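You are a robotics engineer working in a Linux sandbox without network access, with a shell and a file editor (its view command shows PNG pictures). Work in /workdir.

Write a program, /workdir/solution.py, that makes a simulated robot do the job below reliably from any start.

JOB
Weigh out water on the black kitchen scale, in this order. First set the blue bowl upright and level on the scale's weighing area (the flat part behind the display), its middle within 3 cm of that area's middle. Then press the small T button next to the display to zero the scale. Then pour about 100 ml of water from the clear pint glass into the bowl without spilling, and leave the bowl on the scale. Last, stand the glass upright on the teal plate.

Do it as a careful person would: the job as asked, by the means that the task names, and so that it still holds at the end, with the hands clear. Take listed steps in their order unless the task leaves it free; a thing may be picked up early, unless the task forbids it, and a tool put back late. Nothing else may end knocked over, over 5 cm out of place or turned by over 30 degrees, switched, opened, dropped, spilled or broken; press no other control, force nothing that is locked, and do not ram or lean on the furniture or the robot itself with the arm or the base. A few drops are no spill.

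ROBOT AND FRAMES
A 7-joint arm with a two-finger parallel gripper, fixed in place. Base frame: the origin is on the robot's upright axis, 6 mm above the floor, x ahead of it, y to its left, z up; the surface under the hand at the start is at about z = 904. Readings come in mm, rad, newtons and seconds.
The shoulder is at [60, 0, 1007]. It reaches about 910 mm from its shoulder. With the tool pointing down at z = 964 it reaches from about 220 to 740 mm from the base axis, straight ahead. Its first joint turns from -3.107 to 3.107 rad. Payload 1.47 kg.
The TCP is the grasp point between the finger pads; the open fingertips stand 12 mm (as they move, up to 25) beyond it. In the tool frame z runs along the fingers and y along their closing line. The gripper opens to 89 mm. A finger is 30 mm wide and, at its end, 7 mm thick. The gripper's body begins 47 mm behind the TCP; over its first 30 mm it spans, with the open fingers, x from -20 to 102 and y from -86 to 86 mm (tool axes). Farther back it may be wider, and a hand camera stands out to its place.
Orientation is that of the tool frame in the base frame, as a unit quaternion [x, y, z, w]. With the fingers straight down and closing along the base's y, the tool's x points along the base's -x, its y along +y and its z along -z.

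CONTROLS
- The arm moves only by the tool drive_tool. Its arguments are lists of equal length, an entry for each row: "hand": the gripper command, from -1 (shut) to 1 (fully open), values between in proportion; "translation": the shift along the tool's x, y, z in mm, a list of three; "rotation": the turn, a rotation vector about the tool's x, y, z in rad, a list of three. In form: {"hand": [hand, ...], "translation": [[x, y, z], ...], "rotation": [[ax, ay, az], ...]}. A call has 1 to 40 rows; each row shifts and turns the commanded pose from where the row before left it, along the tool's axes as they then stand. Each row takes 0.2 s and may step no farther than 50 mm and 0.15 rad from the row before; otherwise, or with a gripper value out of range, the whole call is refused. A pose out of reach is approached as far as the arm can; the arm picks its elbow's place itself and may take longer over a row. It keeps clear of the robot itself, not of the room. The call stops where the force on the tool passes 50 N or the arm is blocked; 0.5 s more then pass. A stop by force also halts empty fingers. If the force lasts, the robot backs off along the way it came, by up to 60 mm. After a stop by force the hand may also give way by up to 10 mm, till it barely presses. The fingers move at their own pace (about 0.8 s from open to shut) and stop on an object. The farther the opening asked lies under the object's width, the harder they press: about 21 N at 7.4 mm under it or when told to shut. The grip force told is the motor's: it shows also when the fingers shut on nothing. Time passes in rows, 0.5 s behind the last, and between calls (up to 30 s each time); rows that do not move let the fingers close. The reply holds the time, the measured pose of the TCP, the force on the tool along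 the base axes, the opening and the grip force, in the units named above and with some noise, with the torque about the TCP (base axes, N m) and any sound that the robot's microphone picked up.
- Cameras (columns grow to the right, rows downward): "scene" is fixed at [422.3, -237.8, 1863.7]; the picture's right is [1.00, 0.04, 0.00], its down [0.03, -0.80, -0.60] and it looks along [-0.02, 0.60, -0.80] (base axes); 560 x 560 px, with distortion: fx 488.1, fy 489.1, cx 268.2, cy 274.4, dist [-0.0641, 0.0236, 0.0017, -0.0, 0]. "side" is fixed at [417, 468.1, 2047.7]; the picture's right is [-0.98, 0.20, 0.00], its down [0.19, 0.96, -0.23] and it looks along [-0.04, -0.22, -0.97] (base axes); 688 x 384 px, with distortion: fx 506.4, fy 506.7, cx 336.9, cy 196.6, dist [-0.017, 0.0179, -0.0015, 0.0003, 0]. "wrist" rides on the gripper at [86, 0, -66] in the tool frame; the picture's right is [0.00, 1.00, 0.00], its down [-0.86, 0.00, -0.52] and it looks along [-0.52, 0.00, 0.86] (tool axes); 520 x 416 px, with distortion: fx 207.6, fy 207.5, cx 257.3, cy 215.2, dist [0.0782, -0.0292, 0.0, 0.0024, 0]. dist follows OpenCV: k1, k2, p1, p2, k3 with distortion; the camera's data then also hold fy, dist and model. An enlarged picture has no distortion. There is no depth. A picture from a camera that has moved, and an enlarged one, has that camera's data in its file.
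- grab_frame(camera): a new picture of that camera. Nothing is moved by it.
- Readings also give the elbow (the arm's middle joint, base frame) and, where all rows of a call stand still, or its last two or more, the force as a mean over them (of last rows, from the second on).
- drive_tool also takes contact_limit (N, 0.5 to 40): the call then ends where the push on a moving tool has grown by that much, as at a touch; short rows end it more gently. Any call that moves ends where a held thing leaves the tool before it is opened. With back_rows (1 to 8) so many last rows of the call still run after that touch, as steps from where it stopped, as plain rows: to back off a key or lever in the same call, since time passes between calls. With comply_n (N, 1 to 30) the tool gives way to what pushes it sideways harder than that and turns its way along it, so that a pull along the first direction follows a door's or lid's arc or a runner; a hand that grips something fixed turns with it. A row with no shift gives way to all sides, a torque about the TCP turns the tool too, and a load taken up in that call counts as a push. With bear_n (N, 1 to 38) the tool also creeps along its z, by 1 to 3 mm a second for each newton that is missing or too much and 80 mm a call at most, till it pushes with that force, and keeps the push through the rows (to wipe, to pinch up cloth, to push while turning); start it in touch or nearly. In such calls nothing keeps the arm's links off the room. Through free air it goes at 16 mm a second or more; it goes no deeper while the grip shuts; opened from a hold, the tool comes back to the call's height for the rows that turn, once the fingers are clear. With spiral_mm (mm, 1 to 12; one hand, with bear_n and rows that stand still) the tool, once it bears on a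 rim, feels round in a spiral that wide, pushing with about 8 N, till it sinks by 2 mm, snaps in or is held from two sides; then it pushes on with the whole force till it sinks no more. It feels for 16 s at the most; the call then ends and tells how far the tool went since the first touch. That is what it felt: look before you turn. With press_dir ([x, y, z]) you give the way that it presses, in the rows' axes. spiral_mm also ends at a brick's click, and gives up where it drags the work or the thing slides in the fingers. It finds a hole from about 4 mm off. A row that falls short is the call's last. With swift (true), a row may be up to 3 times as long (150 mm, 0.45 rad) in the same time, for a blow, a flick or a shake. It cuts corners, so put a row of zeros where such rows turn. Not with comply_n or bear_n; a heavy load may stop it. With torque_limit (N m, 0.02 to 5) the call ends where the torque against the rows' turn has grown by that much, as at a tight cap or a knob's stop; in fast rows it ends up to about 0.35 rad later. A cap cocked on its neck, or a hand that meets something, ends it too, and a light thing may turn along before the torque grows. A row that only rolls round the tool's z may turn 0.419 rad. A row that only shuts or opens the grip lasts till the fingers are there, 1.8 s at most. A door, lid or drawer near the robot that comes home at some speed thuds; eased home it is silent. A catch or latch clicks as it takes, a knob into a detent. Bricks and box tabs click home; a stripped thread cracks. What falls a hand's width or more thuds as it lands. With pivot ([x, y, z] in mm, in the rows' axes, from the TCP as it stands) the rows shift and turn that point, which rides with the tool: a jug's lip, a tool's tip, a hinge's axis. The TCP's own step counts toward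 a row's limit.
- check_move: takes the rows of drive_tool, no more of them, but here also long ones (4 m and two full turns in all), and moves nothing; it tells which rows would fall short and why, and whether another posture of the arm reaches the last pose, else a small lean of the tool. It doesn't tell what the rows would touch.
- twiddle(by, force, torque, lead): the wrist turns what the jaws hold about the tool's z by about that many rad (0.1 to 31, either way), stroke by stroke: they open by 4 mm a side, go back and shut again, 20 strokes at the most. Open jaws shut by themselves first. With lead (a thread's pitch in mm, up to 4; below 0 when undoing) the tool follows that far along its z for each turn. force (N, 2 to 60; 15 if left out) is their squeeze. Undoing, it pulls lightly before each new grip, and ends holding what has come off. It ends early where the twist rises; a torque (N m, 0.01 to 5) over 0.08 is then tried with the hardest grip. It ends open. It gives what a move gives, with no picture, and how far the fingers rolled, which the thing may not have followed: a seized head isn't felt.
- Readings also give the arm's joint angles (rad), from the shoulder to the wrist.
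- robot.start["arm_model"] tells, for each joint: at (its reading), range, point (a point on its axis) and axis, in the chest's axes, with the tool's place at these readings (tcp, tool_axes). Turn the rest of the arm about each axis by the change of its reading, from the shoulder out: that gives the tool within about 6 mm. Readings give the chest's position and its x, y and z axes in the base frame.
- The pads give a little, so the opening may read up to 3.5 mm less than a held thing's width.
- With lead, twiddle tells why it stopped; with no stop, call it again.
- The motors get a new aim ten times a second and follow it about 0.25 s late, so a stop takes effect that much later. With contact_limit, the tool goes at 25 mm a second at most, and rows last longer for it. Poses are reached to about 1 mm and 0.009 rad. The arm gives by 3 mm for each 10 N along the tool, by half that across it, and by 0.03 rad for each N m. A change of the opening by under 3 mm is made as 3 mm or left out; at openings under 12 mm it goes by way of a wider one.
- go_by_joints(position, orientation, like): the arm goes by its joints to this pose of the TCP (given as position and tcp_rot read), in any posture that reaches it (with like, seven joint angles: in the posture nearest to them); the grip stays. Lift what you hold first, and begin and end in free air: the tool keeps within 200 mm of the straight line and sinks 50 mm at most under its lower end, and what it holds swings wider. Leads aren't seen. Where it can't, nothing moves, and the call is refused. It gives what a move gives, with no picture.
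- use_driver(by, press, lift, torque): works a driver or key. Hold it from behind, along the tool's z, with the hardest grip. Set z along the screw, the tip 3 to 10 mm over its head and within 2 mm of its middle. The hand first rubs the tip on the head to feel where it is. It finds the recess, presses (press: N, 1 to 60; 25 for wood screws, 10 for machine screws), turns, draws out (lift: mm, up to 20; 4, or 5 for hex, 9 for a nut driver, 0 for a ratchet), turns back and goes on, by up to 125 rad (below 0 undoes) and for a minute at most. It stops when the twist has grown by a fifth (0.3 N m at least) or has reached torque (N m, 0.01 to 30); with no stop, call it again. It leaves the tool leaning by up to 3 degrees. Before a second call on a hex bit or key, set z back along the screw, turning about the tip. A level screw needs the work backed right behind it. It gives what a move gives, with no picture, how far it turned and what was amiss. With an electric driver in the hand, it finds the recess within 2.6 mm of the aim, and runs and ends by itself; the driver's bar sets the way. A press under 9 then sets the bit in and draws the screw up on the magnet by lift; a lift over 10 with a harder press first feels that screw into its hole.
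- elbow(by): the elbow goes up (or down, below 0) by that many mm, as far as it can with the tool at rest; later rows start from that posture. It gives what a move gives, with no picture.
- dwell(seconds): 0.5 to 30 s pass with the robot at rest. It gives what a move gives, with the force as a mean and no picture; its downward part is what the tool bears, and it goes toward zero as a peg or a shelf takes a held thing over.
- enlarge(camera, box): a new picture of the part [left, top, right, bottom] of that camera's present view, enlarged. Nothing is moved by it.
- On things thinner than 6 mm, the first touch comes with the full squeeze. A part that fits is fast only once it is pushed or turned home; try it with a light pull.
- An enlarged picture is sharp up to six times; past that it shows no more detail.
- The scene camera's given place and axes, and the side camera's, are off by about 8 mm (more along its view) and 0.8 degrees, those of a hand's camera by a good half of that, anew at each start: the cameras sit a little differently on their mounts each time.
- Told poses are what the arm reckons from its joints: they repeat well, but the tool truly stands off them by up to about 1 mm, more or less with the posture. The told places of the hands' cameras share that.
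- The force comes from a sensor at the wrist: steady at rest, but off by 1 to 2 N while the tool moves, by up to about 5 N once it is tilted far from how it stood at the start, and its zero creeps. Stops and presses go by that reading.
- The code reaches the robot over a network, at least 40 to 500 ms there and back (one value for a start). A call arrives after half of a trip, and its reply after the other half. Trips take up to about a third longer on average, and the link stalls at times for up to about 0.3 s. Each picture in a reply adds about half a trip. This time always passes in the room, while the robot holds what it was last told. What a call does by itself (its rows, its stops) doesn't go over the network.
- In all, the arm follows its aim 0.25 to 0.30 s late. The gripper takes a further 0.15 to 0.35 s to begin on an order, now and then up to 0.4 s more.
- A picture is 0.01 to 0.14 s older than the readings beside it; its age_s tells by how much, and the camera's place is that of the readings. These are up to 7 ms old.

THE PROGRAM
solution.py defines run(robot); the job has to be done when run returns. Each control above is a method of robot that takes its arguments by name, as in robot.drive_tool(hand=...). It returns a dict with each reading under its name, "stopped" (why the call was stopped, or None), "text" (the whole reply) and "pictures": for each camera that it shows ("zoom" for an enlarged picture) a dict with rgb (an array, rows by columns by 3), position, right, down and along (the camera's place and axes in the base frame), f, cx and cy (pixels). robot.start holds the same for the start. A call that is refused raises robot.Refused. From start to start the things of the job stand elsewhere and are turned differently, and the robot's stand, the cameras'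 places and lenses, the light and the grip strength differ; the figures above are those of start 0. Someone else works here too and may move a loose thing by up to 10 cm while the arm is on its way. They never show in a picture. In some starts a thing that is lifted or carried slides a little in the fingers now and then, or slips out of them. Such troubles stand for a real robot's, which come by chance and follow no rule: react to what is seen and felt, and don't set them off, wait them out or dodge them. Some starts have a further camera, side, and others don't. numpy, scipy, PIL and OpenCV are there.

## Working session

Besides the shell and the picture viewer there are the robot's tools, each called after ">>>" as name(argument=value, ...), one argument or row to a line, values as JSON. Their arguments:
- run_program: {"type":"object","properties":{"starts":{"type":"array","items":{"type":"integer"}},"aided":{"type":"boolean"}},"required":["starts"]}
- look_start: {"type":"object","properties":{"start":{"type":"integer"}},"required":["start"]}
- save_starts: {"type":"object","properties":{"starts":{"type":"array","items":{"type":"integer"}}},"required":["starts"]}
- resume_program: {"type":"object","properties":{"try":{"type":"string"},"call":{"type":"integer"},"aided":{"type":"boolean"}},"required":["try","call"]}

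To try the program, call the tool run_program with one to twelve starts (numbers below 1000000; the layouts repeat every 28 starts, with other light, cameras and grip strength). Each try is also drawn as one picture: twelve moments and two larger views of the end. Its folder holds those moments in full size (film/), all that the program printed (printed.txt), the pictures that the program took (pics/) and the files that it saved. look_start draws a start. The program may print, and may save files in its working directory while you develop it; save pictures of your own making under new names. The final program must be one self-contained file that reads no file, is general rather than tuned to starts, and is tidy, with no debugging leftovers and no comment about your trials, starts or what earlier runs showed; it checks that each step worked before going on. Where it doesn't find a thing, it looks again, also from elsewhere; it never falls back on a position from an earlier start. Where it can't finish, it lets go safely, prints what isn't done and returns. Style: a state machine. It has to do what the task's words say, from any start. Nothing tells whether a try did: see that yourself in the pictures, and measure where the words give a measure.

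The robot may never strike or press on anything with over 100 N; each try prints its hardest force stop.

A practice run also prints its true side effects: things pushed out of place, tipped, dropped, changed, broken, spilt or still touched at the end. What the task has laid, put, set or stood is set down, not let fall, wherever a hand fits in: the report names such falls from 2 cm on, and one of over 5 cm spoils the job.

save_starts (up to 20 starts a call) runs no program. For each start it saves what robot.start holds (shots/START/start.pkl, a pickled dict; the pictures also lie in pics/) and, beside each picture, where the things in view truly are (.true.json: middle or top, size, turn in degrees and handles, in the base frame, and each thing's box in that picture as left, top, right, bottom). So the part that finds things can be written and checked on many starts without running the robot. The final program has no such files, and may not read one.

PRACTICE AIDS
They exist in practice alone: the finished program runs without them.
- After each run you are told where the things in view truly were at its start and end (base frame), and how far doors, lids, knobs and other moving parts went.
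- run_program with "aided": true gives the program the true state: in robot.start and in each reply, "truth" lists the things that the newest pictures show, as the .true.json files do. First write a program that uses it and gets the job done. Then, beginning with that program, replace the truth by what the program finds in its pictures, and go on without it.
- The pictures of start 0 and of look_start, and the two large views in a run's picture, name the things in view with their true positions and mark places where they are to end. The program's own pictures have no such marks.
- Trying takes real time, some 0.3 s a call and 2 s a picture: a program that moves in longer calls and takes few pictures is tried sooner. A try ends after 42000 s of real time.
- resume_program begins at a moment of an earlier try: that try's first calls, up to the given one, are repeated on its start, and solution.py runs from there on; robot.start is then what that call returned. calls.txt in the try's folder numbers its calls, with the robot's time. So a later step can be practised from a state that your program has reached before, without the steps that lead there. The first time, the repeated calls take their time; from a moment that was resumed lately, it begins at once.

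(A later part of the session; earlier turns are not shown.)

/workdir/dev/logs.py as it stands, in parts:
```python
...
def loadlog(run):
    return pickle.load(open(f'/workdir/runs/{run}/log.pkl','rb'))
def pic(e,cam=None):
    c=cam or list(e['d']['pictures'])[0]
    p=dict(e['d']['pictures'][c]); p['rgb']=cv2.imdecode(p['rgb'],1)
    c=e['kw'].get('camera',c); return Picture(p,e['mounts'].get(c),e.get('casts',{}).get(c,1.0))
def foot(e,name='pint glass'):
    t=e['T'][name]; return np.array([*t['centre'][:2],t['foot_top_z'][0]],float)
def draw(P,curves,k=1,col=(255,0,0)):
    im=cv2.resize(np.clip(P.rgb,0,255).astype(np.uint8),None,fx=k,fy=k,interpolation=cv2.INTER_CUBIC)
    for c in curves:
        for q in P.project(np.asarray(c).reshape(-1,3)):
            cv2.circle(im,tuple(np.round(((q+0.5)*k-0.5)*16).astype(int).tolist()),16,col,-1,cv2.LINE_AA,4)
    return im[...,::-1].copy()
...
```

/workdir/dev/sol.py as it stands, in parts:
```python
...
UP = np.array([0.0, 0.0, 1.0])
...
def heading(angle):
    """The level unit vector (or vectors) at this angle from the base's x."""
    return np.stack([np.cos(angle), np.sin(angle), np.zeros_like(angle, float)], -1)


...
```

```bash
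cd /workdir && cat src/g_eyes.py && cat src/c_round.py
```

```text
# ---------------------------------------------------------------- the cameras

MOUNT_DOUBT = {"wrist": np.array([4.0] * 3 + [0.5 * DEG] * 3), "fixed": np.array([8.0, 8.0, 15.0] + [0.8 * DEG] * 3)}


def view_of_marks(picture, rough):
    """(picture, points on the scale's top, their pixels) for a roughly known scale, or None."""
    found = measure_scale(picture, rough.pan[2]) if picture else None
    if not found or np.cos(found[0].yaw - rough.yaw) < 0.5:
        return None
    scale, pixels = found
    logo = logo_pixel(picture, scale)
    if logo is None:
        return picture, DISPLAY_CORNERS, pixels
    return picture, np.vstack([DISPLAY_CORNERS, LOGO]), np.vstack([pixels, logo])


def mark_misses(view, mount, scale):
    """By how many mm the marks of a view (picture, points, pixels) miss those of the scale."""
    picture, points, pixels = view
    picture = picture.remounted(mount)
    return ((picture.project(scale.at(points)) - pixels) * picture.pixel_size(scale.pan)).ravel()


class Eyes:
    """Takes pictures, and corrects them for each camera's colour cast and how it truly sits on its mount."""

    def __init__(self, robot):
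        self.robot = robot
        self.first = dict(robot.start["pictures"])
        self.fixed = [name for name in self.first if name != "wrist"]
        self.mounts, self.casts = {}, {}

    def corrected(self, camera, data):
        return Picture(data, self.mounts.get(camera), self.casts.get(camera, 1.0))

    def take(self, camera):
        return self.corrected(camera, self.robot.grab_frame(camera=camera)["pictures"][camera])

    def take_all(self):
        return [self.take(camera) for camera in (*self.fixed, "wrist")]

    def trusted(self):
        """The cameras whose mounts are known, the wrist's first."""
        return list(self.mounts)

    def close_up(self, camera, points, margin, whole=None):
        """An enlarged picture of these points and `margin` mm around; None if out of view."""
        if whole is None:
            whole = self.take(camera) if camera == "wrist" else self.corrected(camera, self.first[camera])
        pixels = whole.project(points)
        if not whole.holds(pixels).all():
            return None
        margin /= whole.pixel_size(points[0])
        box = np.clip([pixels.min(axis=0) - margin, pixels.max(axis=0) + margin], 0, whole.size)
        data = self.robot.enlarge(camera=camera, box=box.round().astype(int).ravel().tolist())["pictures"]["zoom"]
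        return self.corrected(camera, data)

    def fit_wrist(self, views, scale):
        """Finds the wrist camera's mount and the scale's place from views of its marks."""
        if len(views) < 3:
            raise Trouble("the scale's display is not seen clearly")

        def misses(x):
            seen = [mark_misses(view, x[:6], Scale(x[6:9], x[9])) for view in views]
            return np.concatenate([*seen, 0.3 * x[:6] / MOUNT_DOUBT["wrist"]])
        fit = least_squares(misses, [*np.zeros(6), *scale.pan, scale.yaw], x_scale="jac")
        if np.abs(fit.fun).max() > 3:
            raise Trouble("the views of the scale do not agree")
        scale = Scale(fit.x[6:9], fit.x[9])
        self.trust("wrist", fit.x[:6], views[0], scale)
        return scale

    def fit_fixed(self, camera, view, scale):
        """Finds a fixed camera's mount from its view of the scale, whose place is known."""
        fit = least_squares(lambda x: np.concatenate([mark_misses(view, x, scale), 0.3 * x / MOUNT_DOUBT["fixed"]]),
                            np.zeros(6), x_scale="jac")
        if np.abs(fit.fun).max() < 1.5:
            self.trust(camera, fit.x, view, scale)

    def trust(self, camera, mount, view, scale):
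        self.mounts[camera], self.casts[camera] = mount, colour_cast(Picture(view[0].data, mount), scale)


# ---------------------------------------------------------------- seeing the bowl and the plate

ROUND_SEEN = 0.38               # the least share of an outline that counts as the thing


def colour_patches(picture, hues, saturation):
    """Yields the edge pixels of each sizeable patch of a colour (hues in degrees), without and with its gloss."""
    smooth = cv2.GaussianBlur(picture.rgb, (0, 0), 0.8)
    hue, sat, value = cv2.split(cv2.cvtColor(smooth, cv2.COLOR_RGB2HSV))
    chroma = sat * value * ((hue > hues[0]) & (hue < hues[1]))
    seeds = ndimage.binary_opening((chroma > 16) & (sat > saturation), iterations=2)
    labels, count = ndimage.label(seeds)
    for label in 1 + np.flatnonzero(np.bincount(labels.ravel(), minlength=count + 1)[1:] > 250):
        core = labels == label
        vivid = chroma > 0.45 * np.median(chroma[core])
        for patch in (core, ndimage.binary_propagation(core, mask=vivid & (sat > 0.7 * saturation))):
            patch = ndimage.binary_dilation(patch, iterations=3) & vivid
            contours = cv2.findContours(patch.astype(np.uint8), cv2.RETR_EXTERNAL, cv2.CHAIN_APPROX_NONE)[0]
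            yield max(contours, key=len).reshape(-1, 2).astype(float)


def outline_gaps(picture, rays, outline, feet):
    """By how many pixels each ray passes outside a round thing that stands at each of `feet`."""
    heights = np.linspace(outline[0, 0], outline[-1, 0], 7)
    drop = np.minimum(rays[:, 2], -1e-3)
    gaps = []
    for height, radius in zip(heights, radius_at(outline, heights)):
        length = (feet[..., None, 2] + height - picture.position[2]) / drop
        off = picture.position[:2] + rays[:, :2] * length[..., None] - feet[..., None, :2]
        distance = np.linalg.norm(off, axis=-1) + 1e-6
        slope = np.sum(off * rays[:, :2], axis=-1) / distance / drop
        gaps.append((distance - radius) / np.hypot(1, slope) / np.abs(length) * picture.focal[0])
    return np.min(gaps, axis=0) + 0.5


def find_round(picture, outline, hues, saturation, z):
    """The foot of a coloured round thing on the level z, or None."""
    best, best_share = None, ROUND_SEEN
    top, radius = outline[-1]
    edges = [edge[picture.holds(edge)] for edge in colour_patches(picture, hues, saturation)]
    for edge in edges:
        if len(edge) < 40:
            continue
        edge = edge[::max(1, len(edge) // 150)]
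        flat = picture.on_level(edge, z + top)
        foot = np.median(flat, axis=0) - UP * top
        if not within_reach(foot):
            continue
        rays = picture.rays(edge)
        size = picture.pixel_size(foot)
        for span, step in ((90, 9), (9, 2)):
            feet = foot + grid(*[np.arange(-span, span + 1, step)] * 2).reshape(-1, 3)
            gaps = outline_gaps(picture, rays, outline, feet) / max(1.5, step / size)
            foot = feet[np.argmin(np.sum(np.clip(gaps, -1, 1.3) ** 2, axis=1))]
        fit = least_squares(lambda xy: outline_gaps(picture, rays, outline, np.append(xy, z)),
                            foot[:2], loss="cauchy", f_scale=0.7)
        foot, slack = np.append(fit.x, z), max(1.5, 2.5 / size)
        every = np.vstack(edges)
        fitting = np.abs(outline_gaps(picture, picture.rays(every), outline, foot)) < slack
        seen = every[fitting] - picture.project(foot + UP * top * 0.7)
        share = len(set(np.floor(np.arctan2(seen[:, 1], seen[:, 0]) / (10 * DEG)) % 36)) / 36
        if np.mean(fit.fun > 4 * slack) < 0.2 and share > best_share:
            best, best_share = foot, share
    return best


def find_bowl(picture, z):
    return find_round(picture, BOWL, (205, 250), 0.35, z)


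def find_plate(picture, z):
    return find_round(picture, PLATE, (160, 202), 0.2, z)
```

```bash
cd /workdir && cat dev/logs.py dev/brief.sh dev/mk.sh dev/job_log.py dev/epi.py; ls runs/021_start119 | head; cat runs/021_start119/printed.txt | cut -c1-220 | head -150
```

```text
import pickle,cv2,numpy as np,glob
from sol import *
def loadlog(run):
    return pickle.load(open(f'/workdir/runs/{run}/log.pkl','rb'))
def pic(e,cam=None):
    c=cam or list(e['d']['pictures'])[0]
    p=dict(e['d']['pictures'][c]); p['rgb']=cv2.imdecode(p['rgb'],1)
    c=e['kw'].get('camera',c); return Picture(p,e['mounts'].get(c),e.get('casts',{}).get(c,1.0))
def foot(e,name='pint glass'):
    t=e['T'][name]; return np.array([*t['centre'][:2],t['foot_top_z'][0]],float)
def draw(P,curves,k=1,col=(255,0,0)):
    im=cv2.resize(np.clip(P.rgb,0,255).astype(np.uint8),None,fx=k,fy=k,interpolation=cv2.INTER_CUBIC)
    for c in curves:
        for q in P.project(np.asarray(c).reshape(-1,3)):
            cv2.circle(im,tuple(np.round(((q+0.5)*k-0.5)*16).astype(int).tolist()),16,col,-1,cv2.LINE_AA,4)
    return im[...,::-1].copy()
def glass_curves(P,f):
    front,flank=glass_flanks(f,P.position); a=np.linspace(0,6.283,40)
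    return [on_glass(f,a,[148]),on_glass(f,a,[0]),on_glass(f,a,[12],GLASS_INSIDE)]+[on_glass(f,front+s*flank,np.linspace(0,148,15)) for s in(-1,1)]
# brief.sh run [from to]
sed -E 's/^ *([0-9]+) +[0-9]+s +([a-z_:]+) +([a-z_><]+) +t=([0-9.]+) p=(\[[^]]*\]) w=([0-9.]+).* q=\[[^]]*\]/\1 \3 t\4 \5 w\6/; s/^ *([0-9]+) +[0-9]+s +(grab_frame|enlarge):([a-z]+).*/\1:\3/; s/STOP stopped in row ([0-9]+): the force on the tool changed by as much[^[]*/TOUCH /; s/ +/ /g' /workdir/runs/$1/log.txt | awk -v a=${2:-0} -v b=${3:-9999} '{if($1~/^[0-9]/)n=$1+0; if(n>=a&&n<=b){ if($1~/^[0-9]+$/) printf "\n%s",$0; else printf " %s",$0}} END{print ""}'
cd /workdir; sh dev/build.sh; cat dev/sol.py dev/harness.py "$@" > solution.py; python3 -c "import ast;ast.parse(open('solution.py').read())"
class DevJob(Job):
    def __init__(s,r): Job.__init__(s,r); s.robot=r
    def true(s,name):
        if name=='scale':
            t=s.robot.T.get('kitchen scale pan'); return t and Scale(t['top'],t['yaw']*DEG).at(DISPLAY/2)
        t=s.robot.T.get(_NAMES[name]); return t and np.array([*t['centre'][:2],t['foot_top_z'][0]])
    def tell(s,what,name,seen):
        t=s.true(name); print('.'+what,name,seen,seen and np.round(s.places[name]-(0 if t is None else t),1)); return seen
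    def spot(s,name,picture): return s.tell('spot',name,Job.spot(s,name,picture))
    def spot_roughly(s,name,*a): return s.tell("rough",name,Job.spot_roughly(s,name,*a))
    def measure_slide(s):
        Job.measure_slide(s); print('.grip',round(s.slid,1),round(s.skew/DEG,1))
    def measure_water(s):
        r=Job.measure_water(s); print('water %.1f'%r); return r
    def reading(s,c):
        r=Job.reading(s,c); print('.reading',r); return r

_jr=Job.run
def _run_epi(s):
    _jr(s)
    try:
        s.face(s.scale.at(DISPLAY*0.9),300,8,0,90)
        P=s.eyes.close_up('wrist',s.scale.at(np.array([DISPLAY*0.8])),190)
        cv2.imwrite('drops.png',P.rgb[...,::-1])
    except Exception as e: print('epi',repr(e))
Job.run=_run_epi
NO_SIDE=0; DROP_BOWL=None
_ei=Eyes.__init__
def _einit(s,r):
    _ei(s,r)
    if NO_SIDE: s.fixed=['scene']
Eyes.__init__=_einit
def HOOK(P,name,kw,w):
    global DROP_BOWL
    if DROP_BOWL is not None and name=='drive_tool' and w==['place_bowl']:
        T=np.array(kw['translation']); left=np.cumsum(np.linalg.norm(T,axis=1)[::-1])[::-1]
        n=max(1,int(np.sum(left>DROP_BOWL))); DROP_BOWL=None
        kw['translation']=kw['translation'][:n]+[[0,0,0]]*6+[[0,0,-8]]*3+[[0,0,0]]*6; kw['rotation']=kw['rotation'][:n]+[[0,0,0]]*15
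        kw['hand']=kw['hand'][:n]+[-0.4]*9+[-1]*6
FIRST_SHORT=0
_pt=pouring_tilts
def pouring_tilts(first,onset,last):
    global FIRST_SHORT
    r=_pt(first,onset,last-FIRST_SHORT*DEG); FIRST_SHORT=0; return r
calls.txt
drops.png
film
film.png
log.pkl
log.txt
pics
printed.txt
solution.py
variant NO_SIDE=1
Trouble: the bowl has been moved.
water 214.7
Trouble: the bowl has been moved.
The scale shows 82 g.
Trouble: the bowl has been moved.
The scale shows 82 g.
Trouble: the bowl has been moved.
The scale shows 82 g.
Trouble: the bowl has been moved.
The scale shows 82 g.
Trouble: the bowl has been moved.
The scale shows 82 g.
Trouble: the bowl has been moved.
The scale shows 82 g.
Trouble: the bowl has been moved.
The scale shows 82 g.
Trouble: the bowl has been moved.
The scale shows 82 g.
The scale shows 106 g.
[ WARN:0@2331.704] global loadsave.cpp:1063 imwrite_ Unsupported depth image for selected encoder is fallbacked to CV_8U.
real 2331 s
```

```bash
cd /workdir && cat src/a_head.py; cat dev/harness.py
```

```text
"""Weigh out water: bowl onto the scale, tare, pour 100 ml, glass onto the plate.

Lengths are in mm, angles in rad, masses in g.  A pose is a pair (position, axes)
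in the base frame; the place of a round thing is the middle of its foot.
"""
import collections
import copy
import itertools

import cv2
import numpy as np
from scipy import ndimage
from scipy.optimize import brentq, least_squares
from scipy.spatial.transform import Rotation

UP = np.array([0.0, 0.0, 1.0])
DEG = np.pi / 180
ROUGH_COUNTER_Z = 908.0

# Outlines of the round things: (height over the foot, radius).
BOWL = np.array([[0, 40], [22, 62], [45, 71], [70, 79.5]], float)
PLATE = np.array([[0, 55], [16, 94.5], [19, 94.5]], float)
GLASS = np.array([[0, 29.7], [148.5, 42.7]], float)
GLASS_INSIDE = np.array([[12, 28.5], [148.5, 40.3]], float)
BOWL_WALL_LEAN = 20 * DEG
PLATE_FLOOR = 6.0

# The scale's top, from the middle of the weighing area: x to the right, y to the back.
SCALE_HEIGHT = 18.0
SCALE_MIDDLE = np.array([0.0, -18.0, 0.0])
SCALE_HALF = np.array([85.0, 110.0])
DISPLAY = np.array([0.0, -104.0, 0.0])
DISPLAY_HALF = np.array([30.0, 12.0])
DISPLAY_COLOUR = np.array([0.94, 1.0, 0.96])
BUTTON = np.array([55.0, -104.0, 3.0])
LOGO = np.array([0.0, 69.0, 0.0])


class Trouble(Exception):
    """A step did not work; the text says what was seen or felt."""


# ---------------------------------------------------------------- geometry

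def unit(v):
    return v / np.linalg.norm(v, axis=-1, keepdims=True)


def heading(angle):
    """The level unit vector (or vectors) at this angle from the base's x."""
    return np.stack([np.cos(angle), np.sin(angle), np.zeros_like(angle, float)], -1)


def turn(vector):
    return Rotation.from_rotvec(vector).as_matrix()


def turn_between(a, b):
    """The rotation vector, along the axes a, that takes the axes a to b."""
    return Rotation.from_matrix(a.T @ b).as_rotvec()


def axes_from(z, x):
    x = unit(x - z * (x @ z))
    return np.column_stack([x, np.cross(z, x), z])


def apart(a, b):
    """The level distance between two points."""
    return np.linalg.norm((a - b)[..., :2], axis=-1)


def radius_at(outline, height):
    return np.interp(height, outline[:, 0], outline[:, 1])


def grid(xs, ys):
    x, y = np.meshgrid(xs, ys)
    return np.stack([x, y, np.zeros_like(x)], -1).astype(float)


class Scale:
    """The place of the scale: the middle of its weighing area, and its turn."""

    def __init__(self, pan, yaw):
        self.pan, self.yaw, self.axes = np.array(pan, float), yaw, turn(UP * yaw)

    @classmethod
    def from_display(cls, middle, yaw):
        return cls(middle - turn(UP * yaw) @ DISPLAY, yaw)

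    def at(self, points):
        return self.pan + points @ self.axes.T


class Picture:
    """A picture with its camera, corrected for its colour cast and its mount (a shift and a turn)."""

    def __init__(self, data, mount=None, cast=1.0):
        self.data = data
        self.rgb = np.ascontiguousarray(np.asarray(data["rgb"]) / cast, np.float32)
        self.told = np.asarray(data["position"]), np.column_stack([data["right"], data["down"], data["along"]])
        self.position, self.axes = self.told if mount is None else self.on_mount(mount)
        self.focal = np.array([data["f"], data.get("fy", data["f"])])
        self.centre = np.array([data["cx"], data["cy"]])
        self.dist = np.array(data.get("dist", np.zeros(5)), float)
        self.size = np.array(self.rgb.shape[1::-1])
        self.grey = self.rgb.mean(axis=2)

    def on_mount(self, mount):
        position, axes = self.told
        return position + axes @ mount[:3], axes @ turn(mount[3:])

    def remounted(self, mount):
        other = copy.copy(self)
        other.position, other.axes = self.on_mount(mount)
        return other

    def project(self, points):
        """Pixels of points; those far out of view land far outside the picture."""
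        v = (points - self.position) @ self.axes
        depth = np.maximum(v[..., 2], 1e-3)
        x, y = v[..., 0] / depth, v[..., 1] / depth
        k1, k2, p1, p2, k3 = self.dist
        rr = x * x + y * y
        near = rr < 1.2 * np.sum((np.maximum(self.centre, self.size - self.centre) / self.focal) ** 2)
        gain = 1 + rr * (k1 + rr * (k2 + rr * k3))
        bent = np.stack([x * gain + 2 * p1 * x * y + p2 * (rr + 2 * x * x),
                         y * gain + p1 * (rr + 2 * y * y) + 2 * p2 * x * y], -1)
        return np.where(near[..., None], bent * self.focal + self.centre, -1e4)

    def rays(self, pixels):
        flat = (np.asarray(pixels, float).reshape(-1, 1, 2) - self.centre) / self.focal
        flat = cv2.undistortPoints(flat, np.eye(3), self.dist).reshape(-1, 2)
        return unit(np.column_stack([flat, np.ones(len(flat))]) @ self.axes.T)

    def on_level(self, pixels, z):
        """Where the rays of these pixels come down to the height z."""
        rays = self.rays(pixels)
        return self.position + rays * (z - self.position[2]) / np.minimum(rays[:, 2:], -1e-3)

    def holds(self, pixels, margin=2):
        return np.all((pixels >= margin) & (pixels <= self.size - 1 - margin), axis=-1)

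    def pixel_size(self, point):
        return np.linalg.norm(point - self.position) / self.focal[0]

    def black_out(self, points):
        """Takes the colour out of what a body with these corners covers."""
        pixels = self.project(points)
        cv2.fillConvexPoly(self.rgb, cv2.convexHull(pixels[self.holds(pixels, -200)].astype(np.int32)), (0, 0, 0))

    def grey_at(self, points):
        return sample(self.grey, self.project(points))

    def colour_at(self, points):
        """The median red, green and blue of points (..., n, 3)."""
        pixels = self.project(points)
        return np.array([np.median(sample(self.rgb[..., c], pixels), axis=-1) for c in range(3)])


def sample(image, pixels):
    return ndimage.map_coordinates(image, [pixels[..., 1], pixels[..., 0]], order=1, mode="nearest")


def likeness(a, b):
    """Normalised correlation of two arrays."""
    a, b = a - a.mean(), b - b.mean()
    return float(np.sum(a * b) / (np.linalg.norm(a) * np.linalg.norm(b) + 1e-9))


def within_reach(points):
    distance = np.linalg.norm(points[..., :2], axis=-1)
    return (distance > 200) & (distance < 1080) & (points[..., 0] > -250)




# ================= development harness
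import pickle as _pk, sys as _sys, time as _time
class _Proxy:
    def __init__(s,r):
        s._r=r; s.start=r.start; s.Refused=r.Refused; s.log=[]; s.T={}; s.t0=_time.time(); s.last={}
        s.out=open('log.txt','w'); s._add('start',{},r.start,'')
    def _add(s,name,kw,d,where):
        for t in d.get('truth') or []: s.T[t['name']]=t
        rec={k:v for k,v in d.items() if k not in('pictures','truth')}
        rec['pictures']={c:{**p,'rgb':cv2.imencode('.png',np.ascontiguousarray(p['rgb']))[1]} for c,p in d.get('pictures',{}).items()}
        s.log.append(dict(name=name,kw=kw,d=rec,where=where,T=dict(s.T),fresh=[t['name'] for t in d.get('truth') or []],mounts=dict(s.job.eyes.mounts) if 'job' in s.__dict__ else {},casts=dict(s.job.eyes.casts) if 'job' in s.__dict__ else {}))
        line='%3d %4.0fs %-12s %-30s'%(len(s.log)-1,_time.time()-s.t0,name+':'+kw.get('camera',''),where)
        if 'position' in d: line+=' t=%.1f p=%s w=%s/%s F=%s q=%s'%(d['time_s'],np.round(d['position']).astype(int).tolist(),d['gripper_width'],d['grasp_force'],d.get('mean force',d['wrist_force']),np.round(d['joint angles'],1).tolist())
        if d.get('heard'): line+=' HEARD %s'%d['heard']
        if d.get('stopped'): line+=' STOP '+d['stopped'][:110]
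        for n,t in s.T.items():
            if 'centre' in t and 'button' not in n:
                v=(*t['centre'],t.get('tilt',0))
                if n in s.last and np.abs(np.subtract(v,s.last[n])).max()>1.5: line+=' [%s %s tilt %s]'%(n.split()[-1],[int(x) for x in t['centre']],t.get('tilt'))
                if n not in s.last or np.abs(np.subtract(v,s.last[n])).max()>1.5: s.last[n]=v
        s.say(line)
    def say(s,line): s.out.write(line+'\n'); s.out.flush()
    def __getattr__(s,name):
        def call(**kw):
            f=_sys._getframe(1); w=[]
            while f:
                if isinstance(f.f_locals.get('self'),Job) and f.f_code.co_name not in('run','attempt') and w[-1:]!=[f.f_code.co_name]: w.append(f.f_code.co_name)
                f=f.f_back
            if 'HOOK' in globals(): HOOK(s,name,kw,w[::-1])
            try: d=getattr(s._r,name)(**kw)
            except s.Refused as e: s.say('REFUSED %s %s'%(name,e)); raise
            s._add(name,kw,d,'>'.join(w[::-1])); return d
        return call
_NAMES={'bowl':'prep bowl','glass':'pint glass','plate':'side plate'}
_print=print
def run(robot):
    global print
    P=_Proxy(robot)
    def print(*a):
        P.say('    # '+' '.join(map(str,a)))
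        if not str(a[0]).startswith('.'): _print(*a)
    job=P.job=(DevJob if 'DevJob' in globals() else Job)(P)
    try: job.run()
    finally:
        _pk.dump(P.log,open('log.pkl','wb')); _print('real %.0f s'%(_time.time()-P.t0))
```

```bash
cd /workdir && grep -n -B6 -A1 "the bowl has been moved" runs/021_start119/log.txt | cut -c1-200 | head -80
```

```text
38- 23   52s grab_frame:wrist pick_bowl>close_in            
39-    # .spot bowl True [-0.7 -0.4  0.8]
40- 24   58s drive_tool:  pick_bowl>close_in             t=28.3 p=[85, 517, 1028] w=36.0/0.0 F=[-0.2, 0.1, -1.0] q=[1.4, -0.1, 0.1, 2.1, 0.0, 0.8, -1.6] [bowl [162, 628, 945] tilt 0]
41- 25   59s grab_frame:wrist pick_bowl>close_in            
42-    # .spot bowl True [-0.5  0.4  0.8]
43- 26   64s drive_tool:  pick_bowl>close_in>back_off    t=30.6 p=[84, 509, 1058] w=36.0/0.0 F=[-0.2, 0.4, -0.8] q=[1.4, -0.2, 0.2, 2.1, 0.0, 0.9, -1.6]
44:    # Trouble: the bowl has been moved.
45- 27   68s drive_tool:  recover>rise                   t=32.4 p=[83, 509, 1160] w=36.0/0.1 F=[-0.3, 0.3, -0.7] q=[1.3, -0.2, 0.2, 1.8, 0.0, 1.2, -1.6]
--
141-    # .grip 0.3 0.5
142- 99  302s drive_tool:  pour>carry                     t=141.2 p=[215, 453, 1102] w=74.4/23.4 F=[-2.4, 2.7, -6.6] q=[0.3, -0.1, 0.4, 2.3, 1.6, 1.6, -2.2] [glass [215, 452, 1106] tilt 1]
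143-100  314s grab_frame:wrist pour>has_moved                
144-    # .spot bowl False False
145-101  316s grab_frame:scene pour>has_moved                
146-    # .spot bowl True [ -7.6  17.8 -17.2]
147:    # Trouble: the bowl has been moved.
148-102  319s grab_frame:wrist recover>put_back>measure_slide
--
265-    # .grip 0.3 0.5
266-186 1186s drive_tool:  pour>carry                     t=282.9 p=[216, 452, 1103] w=72.4/23.7 F=[-2.5, 2.5, -5.6] q=[0.3, -0.1, 0.4, 2.3, 1.6, 1.6, -2.2] [glass [217, 451, 1107] tilt 0]
267-187 1187s grab_frame:wrist pour>has_moved                
268-    # .spot bowl False False
269-188 1189s grab_frame:scene pour>has_moved                
270-    # .spot bowl True [ -6.7  16.6 -17.2]
271:    # Trouble: the bowl has been moved.
272-189 1191s grab_frame:wrist recover>put_back>measure_slide
--
328-    # .grip 0.1 0.3
329-229 1321s drive_tool:  pour>carry                     t=346.4 p=[216, 452, 1103] w=72.0/24.0 F=[-2.8, 2.7, -5.9] q=[0.3, -0.1, 0.4, 2.3, 1.6, 1.6, -2.2] [glass [217, 450, 1106] tilt 0]
330-230 1322s grab_frame:wrist pour>has_moved                
331-    # .spot bowl False False
332-231 1323s grab_frame:scene pour>has_moved                
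333-    # .spot bowl True [ -6.6  16.4 -17.2]
334:    # Trouble: the bowl has been moved.
335-232 1325s grab_frame:wrist recover>put_back>measure_slide
--
391-    # .grip 0.8 0.5
392-272 1442s drive_tool:  pour>carry                     t=410.0 p=[216, 453, 1104] w=71.6/24.4 F=[-2.7, 2.6, -5.8] q=[0.3, -0.1, 0.4, 2.3, 1.6, 1.6, -2.2] [glass [216, 452, 1107] tilt 0]
393-273 1443s grab_frame:wrist pour>has_moved                
394-    # .spot bowl False False
395-274 1445s grab_frame:scene pour>has_moved                
396-    # .spot bowl True [ -6.6  16.4 -17.2]
397:    # Trouble: the bowl has been moved.
398-275 1447s grab_frame:wrist recover>put_back>measure_slide
--
454-    # .grip 0.2 0.3
455-315 1572s drive_tool:  pour>carry                     t=474.9 p=[215, 453, 1102] w=71.2/23.9 F=[-2.8, 2.3, -5.9] q=[0.3, -0.1, 0.4, 2.3, 1.6, 1.6, -2.2] [glass [214, 452, 1106] tilt 0]
456-316 1573s grab_frame:wrist pour>has_moved                
457-    # .spot bowl False False
458-317 1574s grab_frame:scene pour>has_moved                
459-    # .spot bowl True [ -7.6  17.7 -17.2]
460:    # Trouble: the bowl has been moved.
461-318 1576s grab_frame:wrist recover>put_back>measure_slide
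--
517-    # .grip 0.5 0.3
518-358 1737s drive_tool:  pour>carry                     t=540.5 p=[216, 452, 1103] w=71.2/23.7 F=[-3.1, 2.1, -5.5] q=[0.3, -0.1, 0.4, 2.3, 1.6, 1.6, -2.2] [glass [216, 451, 1106] tilt 0]
519-359 1739s grab_frame:wrist pour>has_moved                
520-    # .spot bowl False False
521-360 1741s grab_frame:scene pour>has_moved                
522-    # .spot bowl True [ -6.7  16.5 -17.2]
523:    # Trouble: the bowl has been moved.
524-361 1743s grab_frame:wrist recover>put_back>measure_slide
--
580-    # .grip 0.5 3.7
581-401 1878s drive_tool:  pour>carry                     t=603.9 p=[215, 453, 1102] w=71.2/22.8 F=[-2.8, 1.9, -5.7] q=[0.3, -0.1, 0.4, 2.3, 1.6, 1.6, -2.2] [glass [215, 452, 1105] tilt 4]
582-402 1879s grab_frame:wrist pour>has_moved                
583-    # .spot bowl False False
584-403 1881s grab_frame:scene pour>has_moved                
585-    # .spot bowl True [ -6.7  16.6 -17.2]
586:    # Trouble: the bowl has been moved.
587-404 1882s grab_frame:wrist recover>put_back>measure_slide
--
643-    # .grip 0.0 0.3
644-444 2011s drive_tool:  pour>carry                     t=666.5 p=[215, 452, 1104] w=71.6/23.8 F=[-3.1, 2.2, -5.9] q=[0.3, -0.1, 0.4, 2.3, 1.6, 1.6, -2.2] [glass [215, 451, 1107] tilt 0]
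645-445 2012s grab_frame:wrist pour>has_moved                
646-    # .spot bowl False False
647-446 2014s grab_frame:scene pour>has_moved                
648-    # .spot bowl True [ -6.7  16.7 -17.2]
649:    # Trouble: the bowl has been moved.
650-447 2015s grab_frame:wrist recover>put_back>measure_slide
```

```bash
cd /workdir/dev && cat > /tmp/v.py <<'E'
import sys; sys.path.insert(0,'/workdir/dev')
from logs import *
L=loadlog('021_start119')
ims=[]
for i in (100,101):
    P=pic(L[i]); f=foot(L[i],'prep bowl')
    a=np.linspace(0,6.28,40)
    im=draw(P,[f+UP*70+79.5*heading(a)],1)
    ims.append(cv2.resize(im,(int(im.shape[1]*700/im.shape[0]),700),interpolation=cv2.INTER_CUBIC))
cv2.imwrite('/tmp/v1.png',np.hstack(ims))
E
python3 /tmp/v.py; grep -n "" /workdir/runs/021_start119/log.txt | sed -n 148,262p | cut -c1-210 | grep -v grab_frame
```

```text
149:    # .grip 0.0 0.7
150:103  324s drive_tool:  recover>put_back>carry         t=144.7 p=[215, 453, 1104] w=74.4/23.8 F=[-2.7, 2.6, -6.5] q=[0.3, -0.1, 0.4, 2.3, 1.6, 1.6, -2.2]
151:104  331s drive_tool:  recover>put_back>carry         t=148.1 p=[372, 316, 1104] w=74.4/23.8 F=[-2.8, 3.3, -6.3] q=[0.1, -0.3, 0.1, 2.5, 1.7, 1.5, -2.2] [glass [372, 314, 1107] tilt 0]
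153:    # .grip 0.1 0.5
154:106  339s drive_tool:  recover>put_back>carry         t=151.0 p=[373, 316, 1020] w=74.4/23.1 F=[-2.9, 3.3, -6.2] q=[0.1, -0.1, 0.1, 2.6, 1.7, 1.5, -2.5] [glass [372, 314, 1023] tilt 0]
156:    # .grip -0.1 0.2
157:108  352s drive_tool:  recover>put_back>set_down      t=156.6 p=[373, 316, 980] w=74.4/23.5 F=[-2.8, 3.5, -5.1] q=[0.1, 0.0, 0.1, 2.6, 1.7, 1.5, -2.6] STOP stopped in row 20: the force on the tool changed b
158:109  355s drive_tool:  recover>put_back>set_down>let_go t=158.5 p=[373, 316, 980] w=88.8/0.1 F=[-3.08, 3.1, -2.08] q=[0.1, 0.0, 0.1, 2.6, 1.7, 1.5, -2.6]
159:110  359s drive_tool:  recover>put_back>set_down>let_go>back_off t=161.0 p=[382, 216, 980] w=88.8/0.0 F=[-3.0, 3.2, -1.2] q=[-0.1, 0.0, -0.0, 2.6, 1.4, 1.7, -2.6]
160:111  363s drive_tool:  recover>rise                   t=163.4 p=[381, 214, 1160] w=88.8/0.1 F=[-3.0, 3.0, -0.6] q=[-0.1, -0.4, -0.0, 2.5, 1.5, 1.8, -2.1]
161:112  365s go_by_joints: check_bowl>locate>look_closely>face>travel_over t=165.6 p=[289, 167, 1159] w=88.8/0.0 F=[-1.1, 1.9, -0.6] q=[0.3, -1.2, -0.0, 2.6, 0.6, 1.2, -2.3]
163:    # .spot glass True [-1.   0.   0.8]
164:114  370s go_by_joints: check_bowl>locate>look_closely>face>travel_over t=168.1 p=[219, 390, 1160] w=88.8/0.0 F=[-0.7, 0.1, -0.1] q=[1.1, -0.4, 0.0, 1.9, 0.1, 1.3, -1.8]
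166:    # .spot scale True [-0.5  0.9  0.8]
168:117  374s enlarge:wrist check_bowl>reading            
170:119  377s enlarge:wrist check_bowl>reading            
171:    # .reading 0
173:    # .spot bowl True [-1.6 -0.2  0.8]
174:121  382s go_by_joints: pick_glass>locate>look_closely>face>travel_over t=172.7 p=[592, 354, 1170] w=88.8/0.1 F=[-0.5, 0.2, 0.3] q=[0.5, 0.2, 0.0, 1.4, 0.2, 1.1, -1.8]
176:    # .spot plate True [-0.9 -0.1  0.8]
177:123  388s go_by_joints: pick_glass>locate>look_closely>face>travel_over t=176.4 p=[287, 167, 1160] w=88.8/0.0 F=[-1.5, 1.4, -0.4] q=[0.3, -1.2, -0.0, 2.6, 0.6, 1.2, -2.3]
179:    # .spot glass True [-1.   0.   0.8]
180:125  392s go_by_joints: pick_glass>travel_over         t=178.9 p=[382, 205, 1160] w=88.8/0.0 F=[-3.1, 2.9, -1.0] q=[-0.1, -0.4, -0.0, 2.4, 1.4, 1.8, -2.1]
181:126  395s drive_tool:  pick_glass                     t=180.2 p=[381, 205, 1160] w=88.8/0.0 F=[-3.24, 3.08, -1.05] q=[-0.1, -0.4, -0.0, 2.4, 1.4, 1.8, -2.1]
183:    # .spot glass True [1.  1.5 0.8]
184:128  399s drive_tool:  pick_glass                     t=182.7 p=[381, 205, 1094] w=88.8/0.0 F=[-3.1, 3.4, -1.3] q=[-0.1, -0.3, -0.0, 2.5, 1.4, 1.8, -2.3]
186:    # .spot glass True [1.5 1.5 0.8]
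187:130  404s drive_tool:  pick_glass                     t=184.9 p=[381, 204, 1040] w=88.8/0.1 F=[-2.6, 3.5, -1.2] q=[-0.1, -0.1, -0.0, 2.5, 1.4, 1.7, -2.4]
189:    # .spot glass True [1.5 1.  0.8]
190:132  408s drive_tool:  pick_glass                     t=187.4 p=[382, 204, 980] w=88.8/0.1 F=[-3.1, 3.5, -0.8] q=[-0.1, 0.0, -0.0, 2.6, 1.4, 1.7, -2.6]
192:    # .spot glass True [1.  0.5 0.8]
193:134  413s drive_tool:  pick_glass>close_in            t=190.2 p=[381, 230, 979] w=88.8/0.1 F=[-3.1, 3.2, -1.0] q=[-0.1, 0.0, 0.0, 2.6, 1.4, 1.7, -2.6]
195:    # .spot glass True [1.5 1.5 0.8]
196:136  419s drive_tool:  pick_glass>close_in            t=193.1 p=[379, 256, 980] w=88.8/0.1 F=[-3.1, 2.9, -1.0] q=[-0.0, 0.0, 0.1, 2.6, 1.5, 1.6, -2.6]
198:    # .spot glass True [1.5 1.  0.8]
199:138  425s drive_tool:  pick_glass>close_in            t=197.1 p=[373, 316, 980] w=88.8/0.0 F=[-2.9, 3.3, -1.0] q=[0.1, 0.0, 0.2, 2.6, 1.7, 1.5, -2.6]
200:139  429s drive_tool:  pick_glass>take_up             t=199.6 p=[373, 316, 980] w=74.4/23.2 F=[-3.54, 3.19, -0.91] q=[0.1, 0.0, 0.2, 2.6, 1.7, 1.5, -2.6]
201:140  436s drive_tool:  pick_glass>take_up             t=202.9 p=[374, 316, 1103] w=74.4/23.9 F=[-3.0, 3.3, -6.5] q=[0.1, -0.3, 0.2, 2.5, 1.7, 1.5, -2.2] [glass [374, 314, 1106] tilt 0]
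203:    # .grip 0.5 0.5
204:142  483s drive_tool:  pour>carry                     t=207.0 p=[215, 453, 1103] w=74.4/23.9 F=[-2.8, 3.1, -6.6] q=[0.3, -0.1, 0.4, 2.3, 1.6, 1.6, -2.2] [glass [215, 451, 1107] tilt 0]
206:    # .spot bowl False False
208:    # .spot bowl True [-0.6  1.3  0.8]
210:    # .grip -0.3 0.5
211:146  498s drive_tool:  pour                           t=211.5 p=[185, 428, 1074] w=73.6/22.7 F=[-2.8, 3.0, -6.7] q=[0.3, -0.2, 0.4, 2.5, 1.6, 1.6, -1.6] [glass [187, 428, 1076] tilt 38]
212:147 1009s drive_tool:  pour                           t=217.7 p=[186, 430, 1072] w=72.8/19.4 F=[-2.8, 3.1, -5.8] q=[0.3, -0.2, 0.4, 2.5, 1.6, 1.6, -1.7] [glass [189, 429, 1074] tilt 33]
213:148 1026s drive_tool:  pour                           t=220.4 p=[215, 453, 1104] w=72.8/19.9 F=[-3.2, 2.4, -5.8] q=[0.3, -0.1, 0.4, 2.3, 1.6, 1.6, -2.2] [glass [216, 451, 1107] tilt 2]
215:    # .grip -0.1 0.7
216:150 1060s drive_tool:  weigh>reading_past_glass>carry t=225.0 p=[393, 269, 1102] w=72.8/19.5 F=[-3.0, 3.9, -5.6] q=[0.0, -0.4, 0.1, 2.7, 1.8, 1.4, -2.2] [glass [393, 267, 1105] tilt 2]
218:152 1066s enlarge:wrist weigh>reading_past_glass>reading
220:154 1070s enlarge:wrist weigh>reading_past_glass>reading
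221:    # .reading 82
222:    # The scale shows 82 g.
224:    # .grip 0.4 1.9
225:156 1077s drive_tool:  weigh>put_back>carry           t=228.8 p=[393, 269, 1103] w=72.8/18.9 F=[-2.8, 3.8, -5.4] q=[-0.0, -0.4, 0.1, 2.7, 1.7, 1.4, -2.2]
226:157 1081s drive_tool:  weigh>put_back>carry           t=230.6 p=[373, 316, 1103] w=72.8/19.8 F=[-2.9, 3.4, -5.8] q=[0.1, -0.3, 0.2, 2.5, 1.7, 1.5, -2.2] [glass [373, 314, 1106] tilt 2]
228:    # .grip 0.2 1.1
229:159 1089s drive_tool:  weigh>put_back>carry           t=233.5 p=[374, 316, 1020] w=72.8/19.5 F=[-2.8, 3.2, -5.6] q=[0.1, -0.1, 0.2, 2.6, 1.7, 1.5, -2.5] [glass [374, 314, 1023] tilt 2]
231:    # .grip 0.0 1.4
232:161 1103s drive_tool:  weigh>put_back>set_down        t=239.2 p=[374, 316, 981] w=72.4/20.1 F=[-3.3, 3.1, -5.3] q=[0.1, 0.0, 0.2, 2.6, 1.7, 1.5, -2.6] STOP stopped in row 20: the force on the tool changed b
233:162 1106s drive_tool:  weigh>put_back>set_down>let_go t=240.9 p=[374, 316, 981] w=88.8/0.0 F=[-3.28, 3.29, -1.91] q=[0.1, 0.0, 0.2, 2.6, 1.7, 1.5, -2.6]
234:163 1110s drive_tool:  weigh>put_back>set_down>let_go>back_off t=243.5 p=[384, 216, 981] w=88.8/0.1 F=[-3.1, 3.5, -1.1] q=[-0.1, 0.0, 0.0, 2.5, 1.4, 1.7, -2.6]
235:164 1114s drive_tool:  pick_glass>locate>look_closely>face>travel_over>rise t=245.6 p=[384, 216, 1160] w=88.8/0.1 F=[-2.7, 3.0, -1.2] q=[-0.1, -0.3, -0.0, 2.4, 1.4, 1.8, -2.1]
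236:165 1119s go_by_joints: pick_glass>locate>look_closely>face>travel_over t=248.8 p=[593, 353, 1170] w=88.8/0.1 F=[-0.6, 0.9, -0.5] q=[0.5, 0.2, 0.0, 1.4, 0.2, 1.1, -1.8]
238:    # .spot plate True [-0.8 -0.2  0.8]
239:167 1126s go_by_joints: pick_glass>locate>look_closely>face>travel_over t=252.5 p=[289, 168, 1160] w=88.8/0.0 F=[-1.5, 1.6, -0.4] q=[0.3, -1.2, -0.0, 2.6, 0.6, 1.2, -2.3]
241:    # .spot glass True [-1.  -1.   0.8]
242:169 1131s go_by_joints: pick_glass>travel_over         t=255.0 p=[384, 203, 1160] w=88.8/0.1 F=[-3.1, 3.3, -1.0] q=[-0.1, -0.4, -0.0, 2.4, 1.4, 1.8, -2.1]
243:170 1133s drive_tool:  pick_glass                     t=256.4 p=[384, 203, 1160] w=88.8/0.0 F=[-2.79, 3.2, -1.26] q=[-0.1, -0.4, -0.0, 2.4, 1.4, 1.8, -2.1]
245:    # .spot glass True [0.5 1.  0.8]
246:172 1137s drive_tool:  pick_glass                     t=258.9 p=[383, 204, 1094] w=88.8/0.1 F=[-2.7, 3.3, -1.2] q=[-0.1, -0.2, -0.0, 2.5, 1.4, 1.8, -2.3]
248:    # .spot glass True [1.5 1.5 0.8]
249:174 1141s drive_tool:  pick_glass                     t=261.1 p=[383, 203, 1040] w=88.8/0.1 F=[-3.0, 3.5, -1.2] q=[-0.1, -0.1, -0.0, 2.6, 1.4, 1.7, -2.4]
251:    # .spot glass True [1.  1.  0.8]
252:176 1146s drive_tool:  pick_glass                     t=263.6 p=[383, 203, 980] w=88.8/0.0 F=[-3.5, 3.4, -0.9] q=[-0.1, 0.0, -0.0, 2.6, 1.4, 1.7, -2.6]
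254:    # .spot glass True [1.  2.  0.8]
255:178 1151s drive_tool:  pick_glass>close_in            t=266.5 p=[384, 232, 980] w=88.8/0.1 F=[-2.9, 3.0, -1.0] q=[-0.1, 0.0, 0.0, 2.6, 1.4, 1.6, -2.6]
257:    # .spot glass True [1.5 2.  0.8]
258:180 1156s drive_tool:  pick_glass>close_in            t=269.2 p=[381, 256, 979] w=88.8/0.1 F=[-3.0, 3.7, -1.5] q=[-0.0, 0.0, 0.1, 2.6, 1.5, 1.6, -2.6]
260:    # .spot glass True [1.5 2.  0.8]
261:182 1162s drive_tool:  pick_glass>close_in            t=273.4 p=[376, 316, 979] w=88.8/0.1 F=[-2.9, 3.3, -1.2] q=[0.1, 0.0, 0.2, 2.6, 1.7, 1.5, -2.6]
262:183 1167s drive_tool:  pick_glass>take_up             t=275.4 p=[376, 315, 980] w=72.4/23.4 F=[-2.72, 3.29, -1.25] q=[0.1, 0.0, 0.2, 2.6, 1.7, 1.5, -2.6]
```

View /tmp/v1.png

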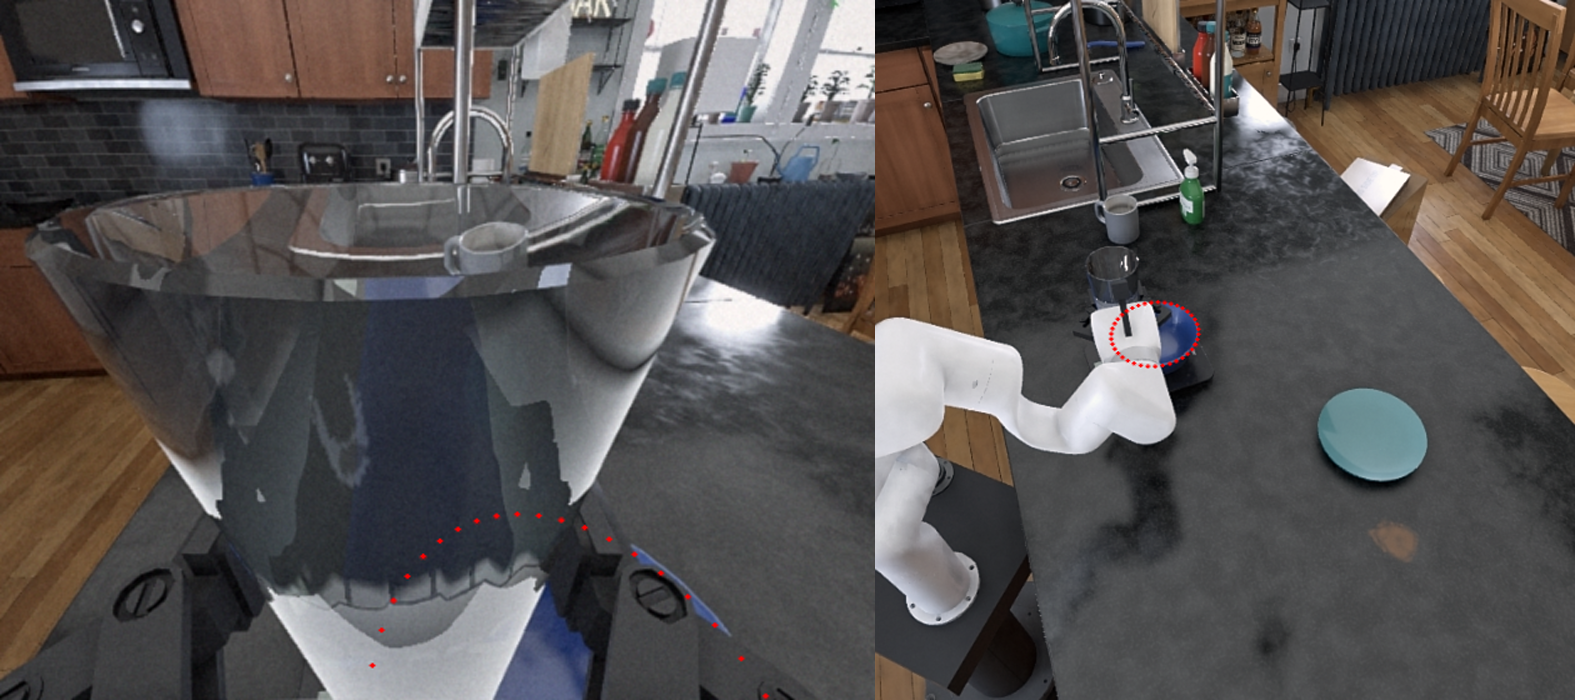

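```bash
cd /workdir && for r in runs/021_* runs/020_* runs/016_*; do echo "== $r $(grep -h 'water\|shows\|variant' $r/printed.txt | tr '\n' ' ' | sed 's/The scale shows//g')"; grep -E "drive_tool: +pour " $r/log.txt | sed -E 's/.*w=([0-9.]+\/[0-9.]+).*q=\[[^]]*\]/\1/' | sed -E 's/\[glass \[[^]]*\]//' | tr '\n' ' '; echo; done
```

```text
== runs/021_start115 variant POUR_LAG=1.5*DEG water 211.0  71 g.  80 g.  90 g.  98 g.  98 g. 
74.0/28.0  tilt 39] 74.0/27.8 74.0/27.6  tilt 0] 74.4/27.7  tilt 46] 74.4/28.0  tilt 44] 74.4/27.4  tilt 0] 74.4/27.1  tilt 47] 74.4/27.5  tilt 44] 74.4/28.5  tilt 0] 74.4/27.6  tilt 47] 74.4/27.5  tilt 45] 74.4/27.6  tilt 0] 
== runs/021_start116 variant FIRST_SHORT=3 water 212.5  71 g.  71 g.  105 g.  105 g. 
74.1/27.9  tilt 40] 73.4/25.6  tilt 38] 73.4/26.1  tilt 1] 71.7/27.4  tilt 46] 71.7/27.7  tilt 41] 71.7/28.5  tilt 1] 
== runs/021_start117 variant FIRST_SHORT=1.4 water 211.0  92 g.  92 g. 
72.8/23.7  tilt 39] 72.8/23.9  tilt 34] 71.6/25.9  tilt 0] 
== runs/021_start118 variant FIRST_SHORT=2 water 217.0  74 g.  74 g.  99 g.  99 g. 
72.4/27.7  tilt 39] 72.4/27.9  tilt 39] 72.4/27.6  tilt 0] 72.1/27.8  tilt 45] 72.1/27.7  tilt 40] 72.1/27.5  tilt 0] 
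== runs/021_start119 variant NO_SIDE=1 water 214.7  82 g.  82 g.  82 g.  82 g.  82 g.  82 g.  82 g.  82 g.  106 g. 
73.6/22.7  tilt 38] 72.8/19.4  tilt 33] 72.8/19.9  tilt 2] 74.4/24.2  tilt 47] 74.4/23.8  tilt 47] 74.4/24.1  tilt 3] 
== runs/021_start120 variant NO_SIDE=1 water 215.5  99 g.  99 g. 
71.2/27.8  tilt 39] 71.2/27.9  tilt 35] 71.2/27.5  tilt 0] 
== runs/021_start121 variant NOT_FOUND=1 water 214.4  100 g.  100 g. 
74.0/27.6  tilt 39] 74.0/27.6  tilt 35] 74.0/28.0  tilt 0] 
== runs/021_start122 variant NOT_FOUND=1 water 214.4  102 g.  102 g. 
74.0/27.5  tilt 39] 74.0/27.4  tilt 35] 72.8/25.0  tilt 0] 
== runs/021_start123 variant NOT_FOUND=1 water 215.5  101 g.  101 g. 
74.5/27.8  tilt 39] 74.5/27.7  tilt 35] 74.5/27.6  tilt 0] 
== runs/021_start124 variant NOT_FOUND=1 water 217.0  99 g.  99 g. 
73.1/27.3  tilt 39] 73.1/27.8  tilt 35] 73.1/27.6  tilt 0] 
== runs/021_start125 variant NOT_FOUND=1 water 215.9  95 g.  95 g. 
73.6/23.9  tilt 39] 73.6/23.6  tilt 34] 73.6/23.7  tilt 1] 
== runs/021_start126 variant NOT_FOUND=1 water 215.9  100 g.  100 g. 
73.2/28.0  tilt 39] 73.2/27.5  tilt 35] 73.2/27.8  tilt 0] 
== runs/020_start104 
76.0/28.0  tilt 36] 76.0/27.9  tilt 48] 76.0/27.9  tilt 72] 76.0/27.2  tilt 32] 76.0/27.1  tilt 6] 
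== runs/016_start14 variant NOT_FOUND=1 water 214.7  102 g.  102 g. 
74.5/22.5  tilt 39] 74.5/23.1  tilt 35] 73.8/21.1  tilt 0] 
== runs/016_start29 variant NO_SIDE=1 water 213.6  100 g.  100 g. 
71.5/24.4  tilt 39] 71.5/23.7  tilt 35] 71.3/22.5  tilt 4] 
== runs/016_start30 variant NOT_FOUND=1 water 214.7  97 g.  97 g. 
74.4/27.5  tilt 39] 74.4/27.6  tilt 35] 74.4/27.4  tilt 0] 
== runs/016_start34 variant NOT_FOUND=1 water 215.5  91 g.  108 g.  108 g. 
74.5/26.6  tilt 38] 74.5/26.7  tilt 34] 74.5/26.6  tilt 1] 74.5/26.1  tilt 46] 74.5/27.4 74.5/26.9  tilt 1] 
== runs/016_start37 variant NOT_FOUND=1 water 214.7  103 g.  103 g. 
74.0/22.8  tilt 40] 74.0/22.3  tilt 35] 74.0/23.3  tilt 0] 
== runs/016_start41 variant POUR_LAG=1.5*DEG water 215.1  69 g.  96 g.  96 g. 
71.1/27.6  tilt 39] 71.1/27.6  tilt 38] 71.1/27.7  tilt 0] 71.1/27.5  tilt 45] 71.1/27.6  tilt 40] 71.1/27.6  tilt 0] 
== runs/016_start42 variant POUR_LAG=2.6*DEG water 214.7  77 g.  82 g.  86 g.  86 g.  115 g.  115 g. 
71.6/24.9  tilt 39] 71.6/24.7 71.6/24.6  tilt 0] 71.2/23.9  tilt 43] 71.2/23.6 71.2/23.9  tilt 6] 71.2/23.5  tilt 43] 71.2/24.0  tilt 38] 71.2/23.6  tilt 6] 72.4/27.5  tilt 47] 72.4/27.7  tilt 42] 72.4/27.3  tilt 0] 
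== runs/016_start43 variant POUR_LAG=-2*DEG water 215.1  36 g.  88 g.  101 g.  101 g. 
74.8/27.6  tilt 39] 74.8/27.8  tilt 35] 74.8/27.9  tilt 0] 74.8/27.3  tilt 42] 74.8/27.4  tilt 40] 74.8/27.5  tilt 0] 74.8/27.5  tilt 47] 74.8/27.9  tilt 45] 74.8/27.5  tilt 0] 
== runs/016_start44 variant NOT_FOUND=1 water 214.7  98 g.  98 g. 
74.9/27.6  tilt 39] 74.9/27.4  tilt 35] 74.9/28.1  tilt 0] 
== runs/016_start45 variant NOT_FOUND=1 water 214.4  99 g.  99 g. 
73.6/19.8  tilt 39] 73.6/19.6  tilt 35] 73.6/20.0  tilt 0] 
== runs/016_start46 variant NOT_FOUND=1 water 215.5  98 g.  98 g. 
73.6/28.3  tilt 39] 73.6/27.7  tilt 35] 73.6/27.3  tilt 0] 
== runs/016_start47 variant NOT_FOUND=1 water 214.0  98 g.  98 g. 
74.1/23.8  tilt 39] 73.2/21.4  tilt 34] 73.2/22.3  tilt 1] 
```

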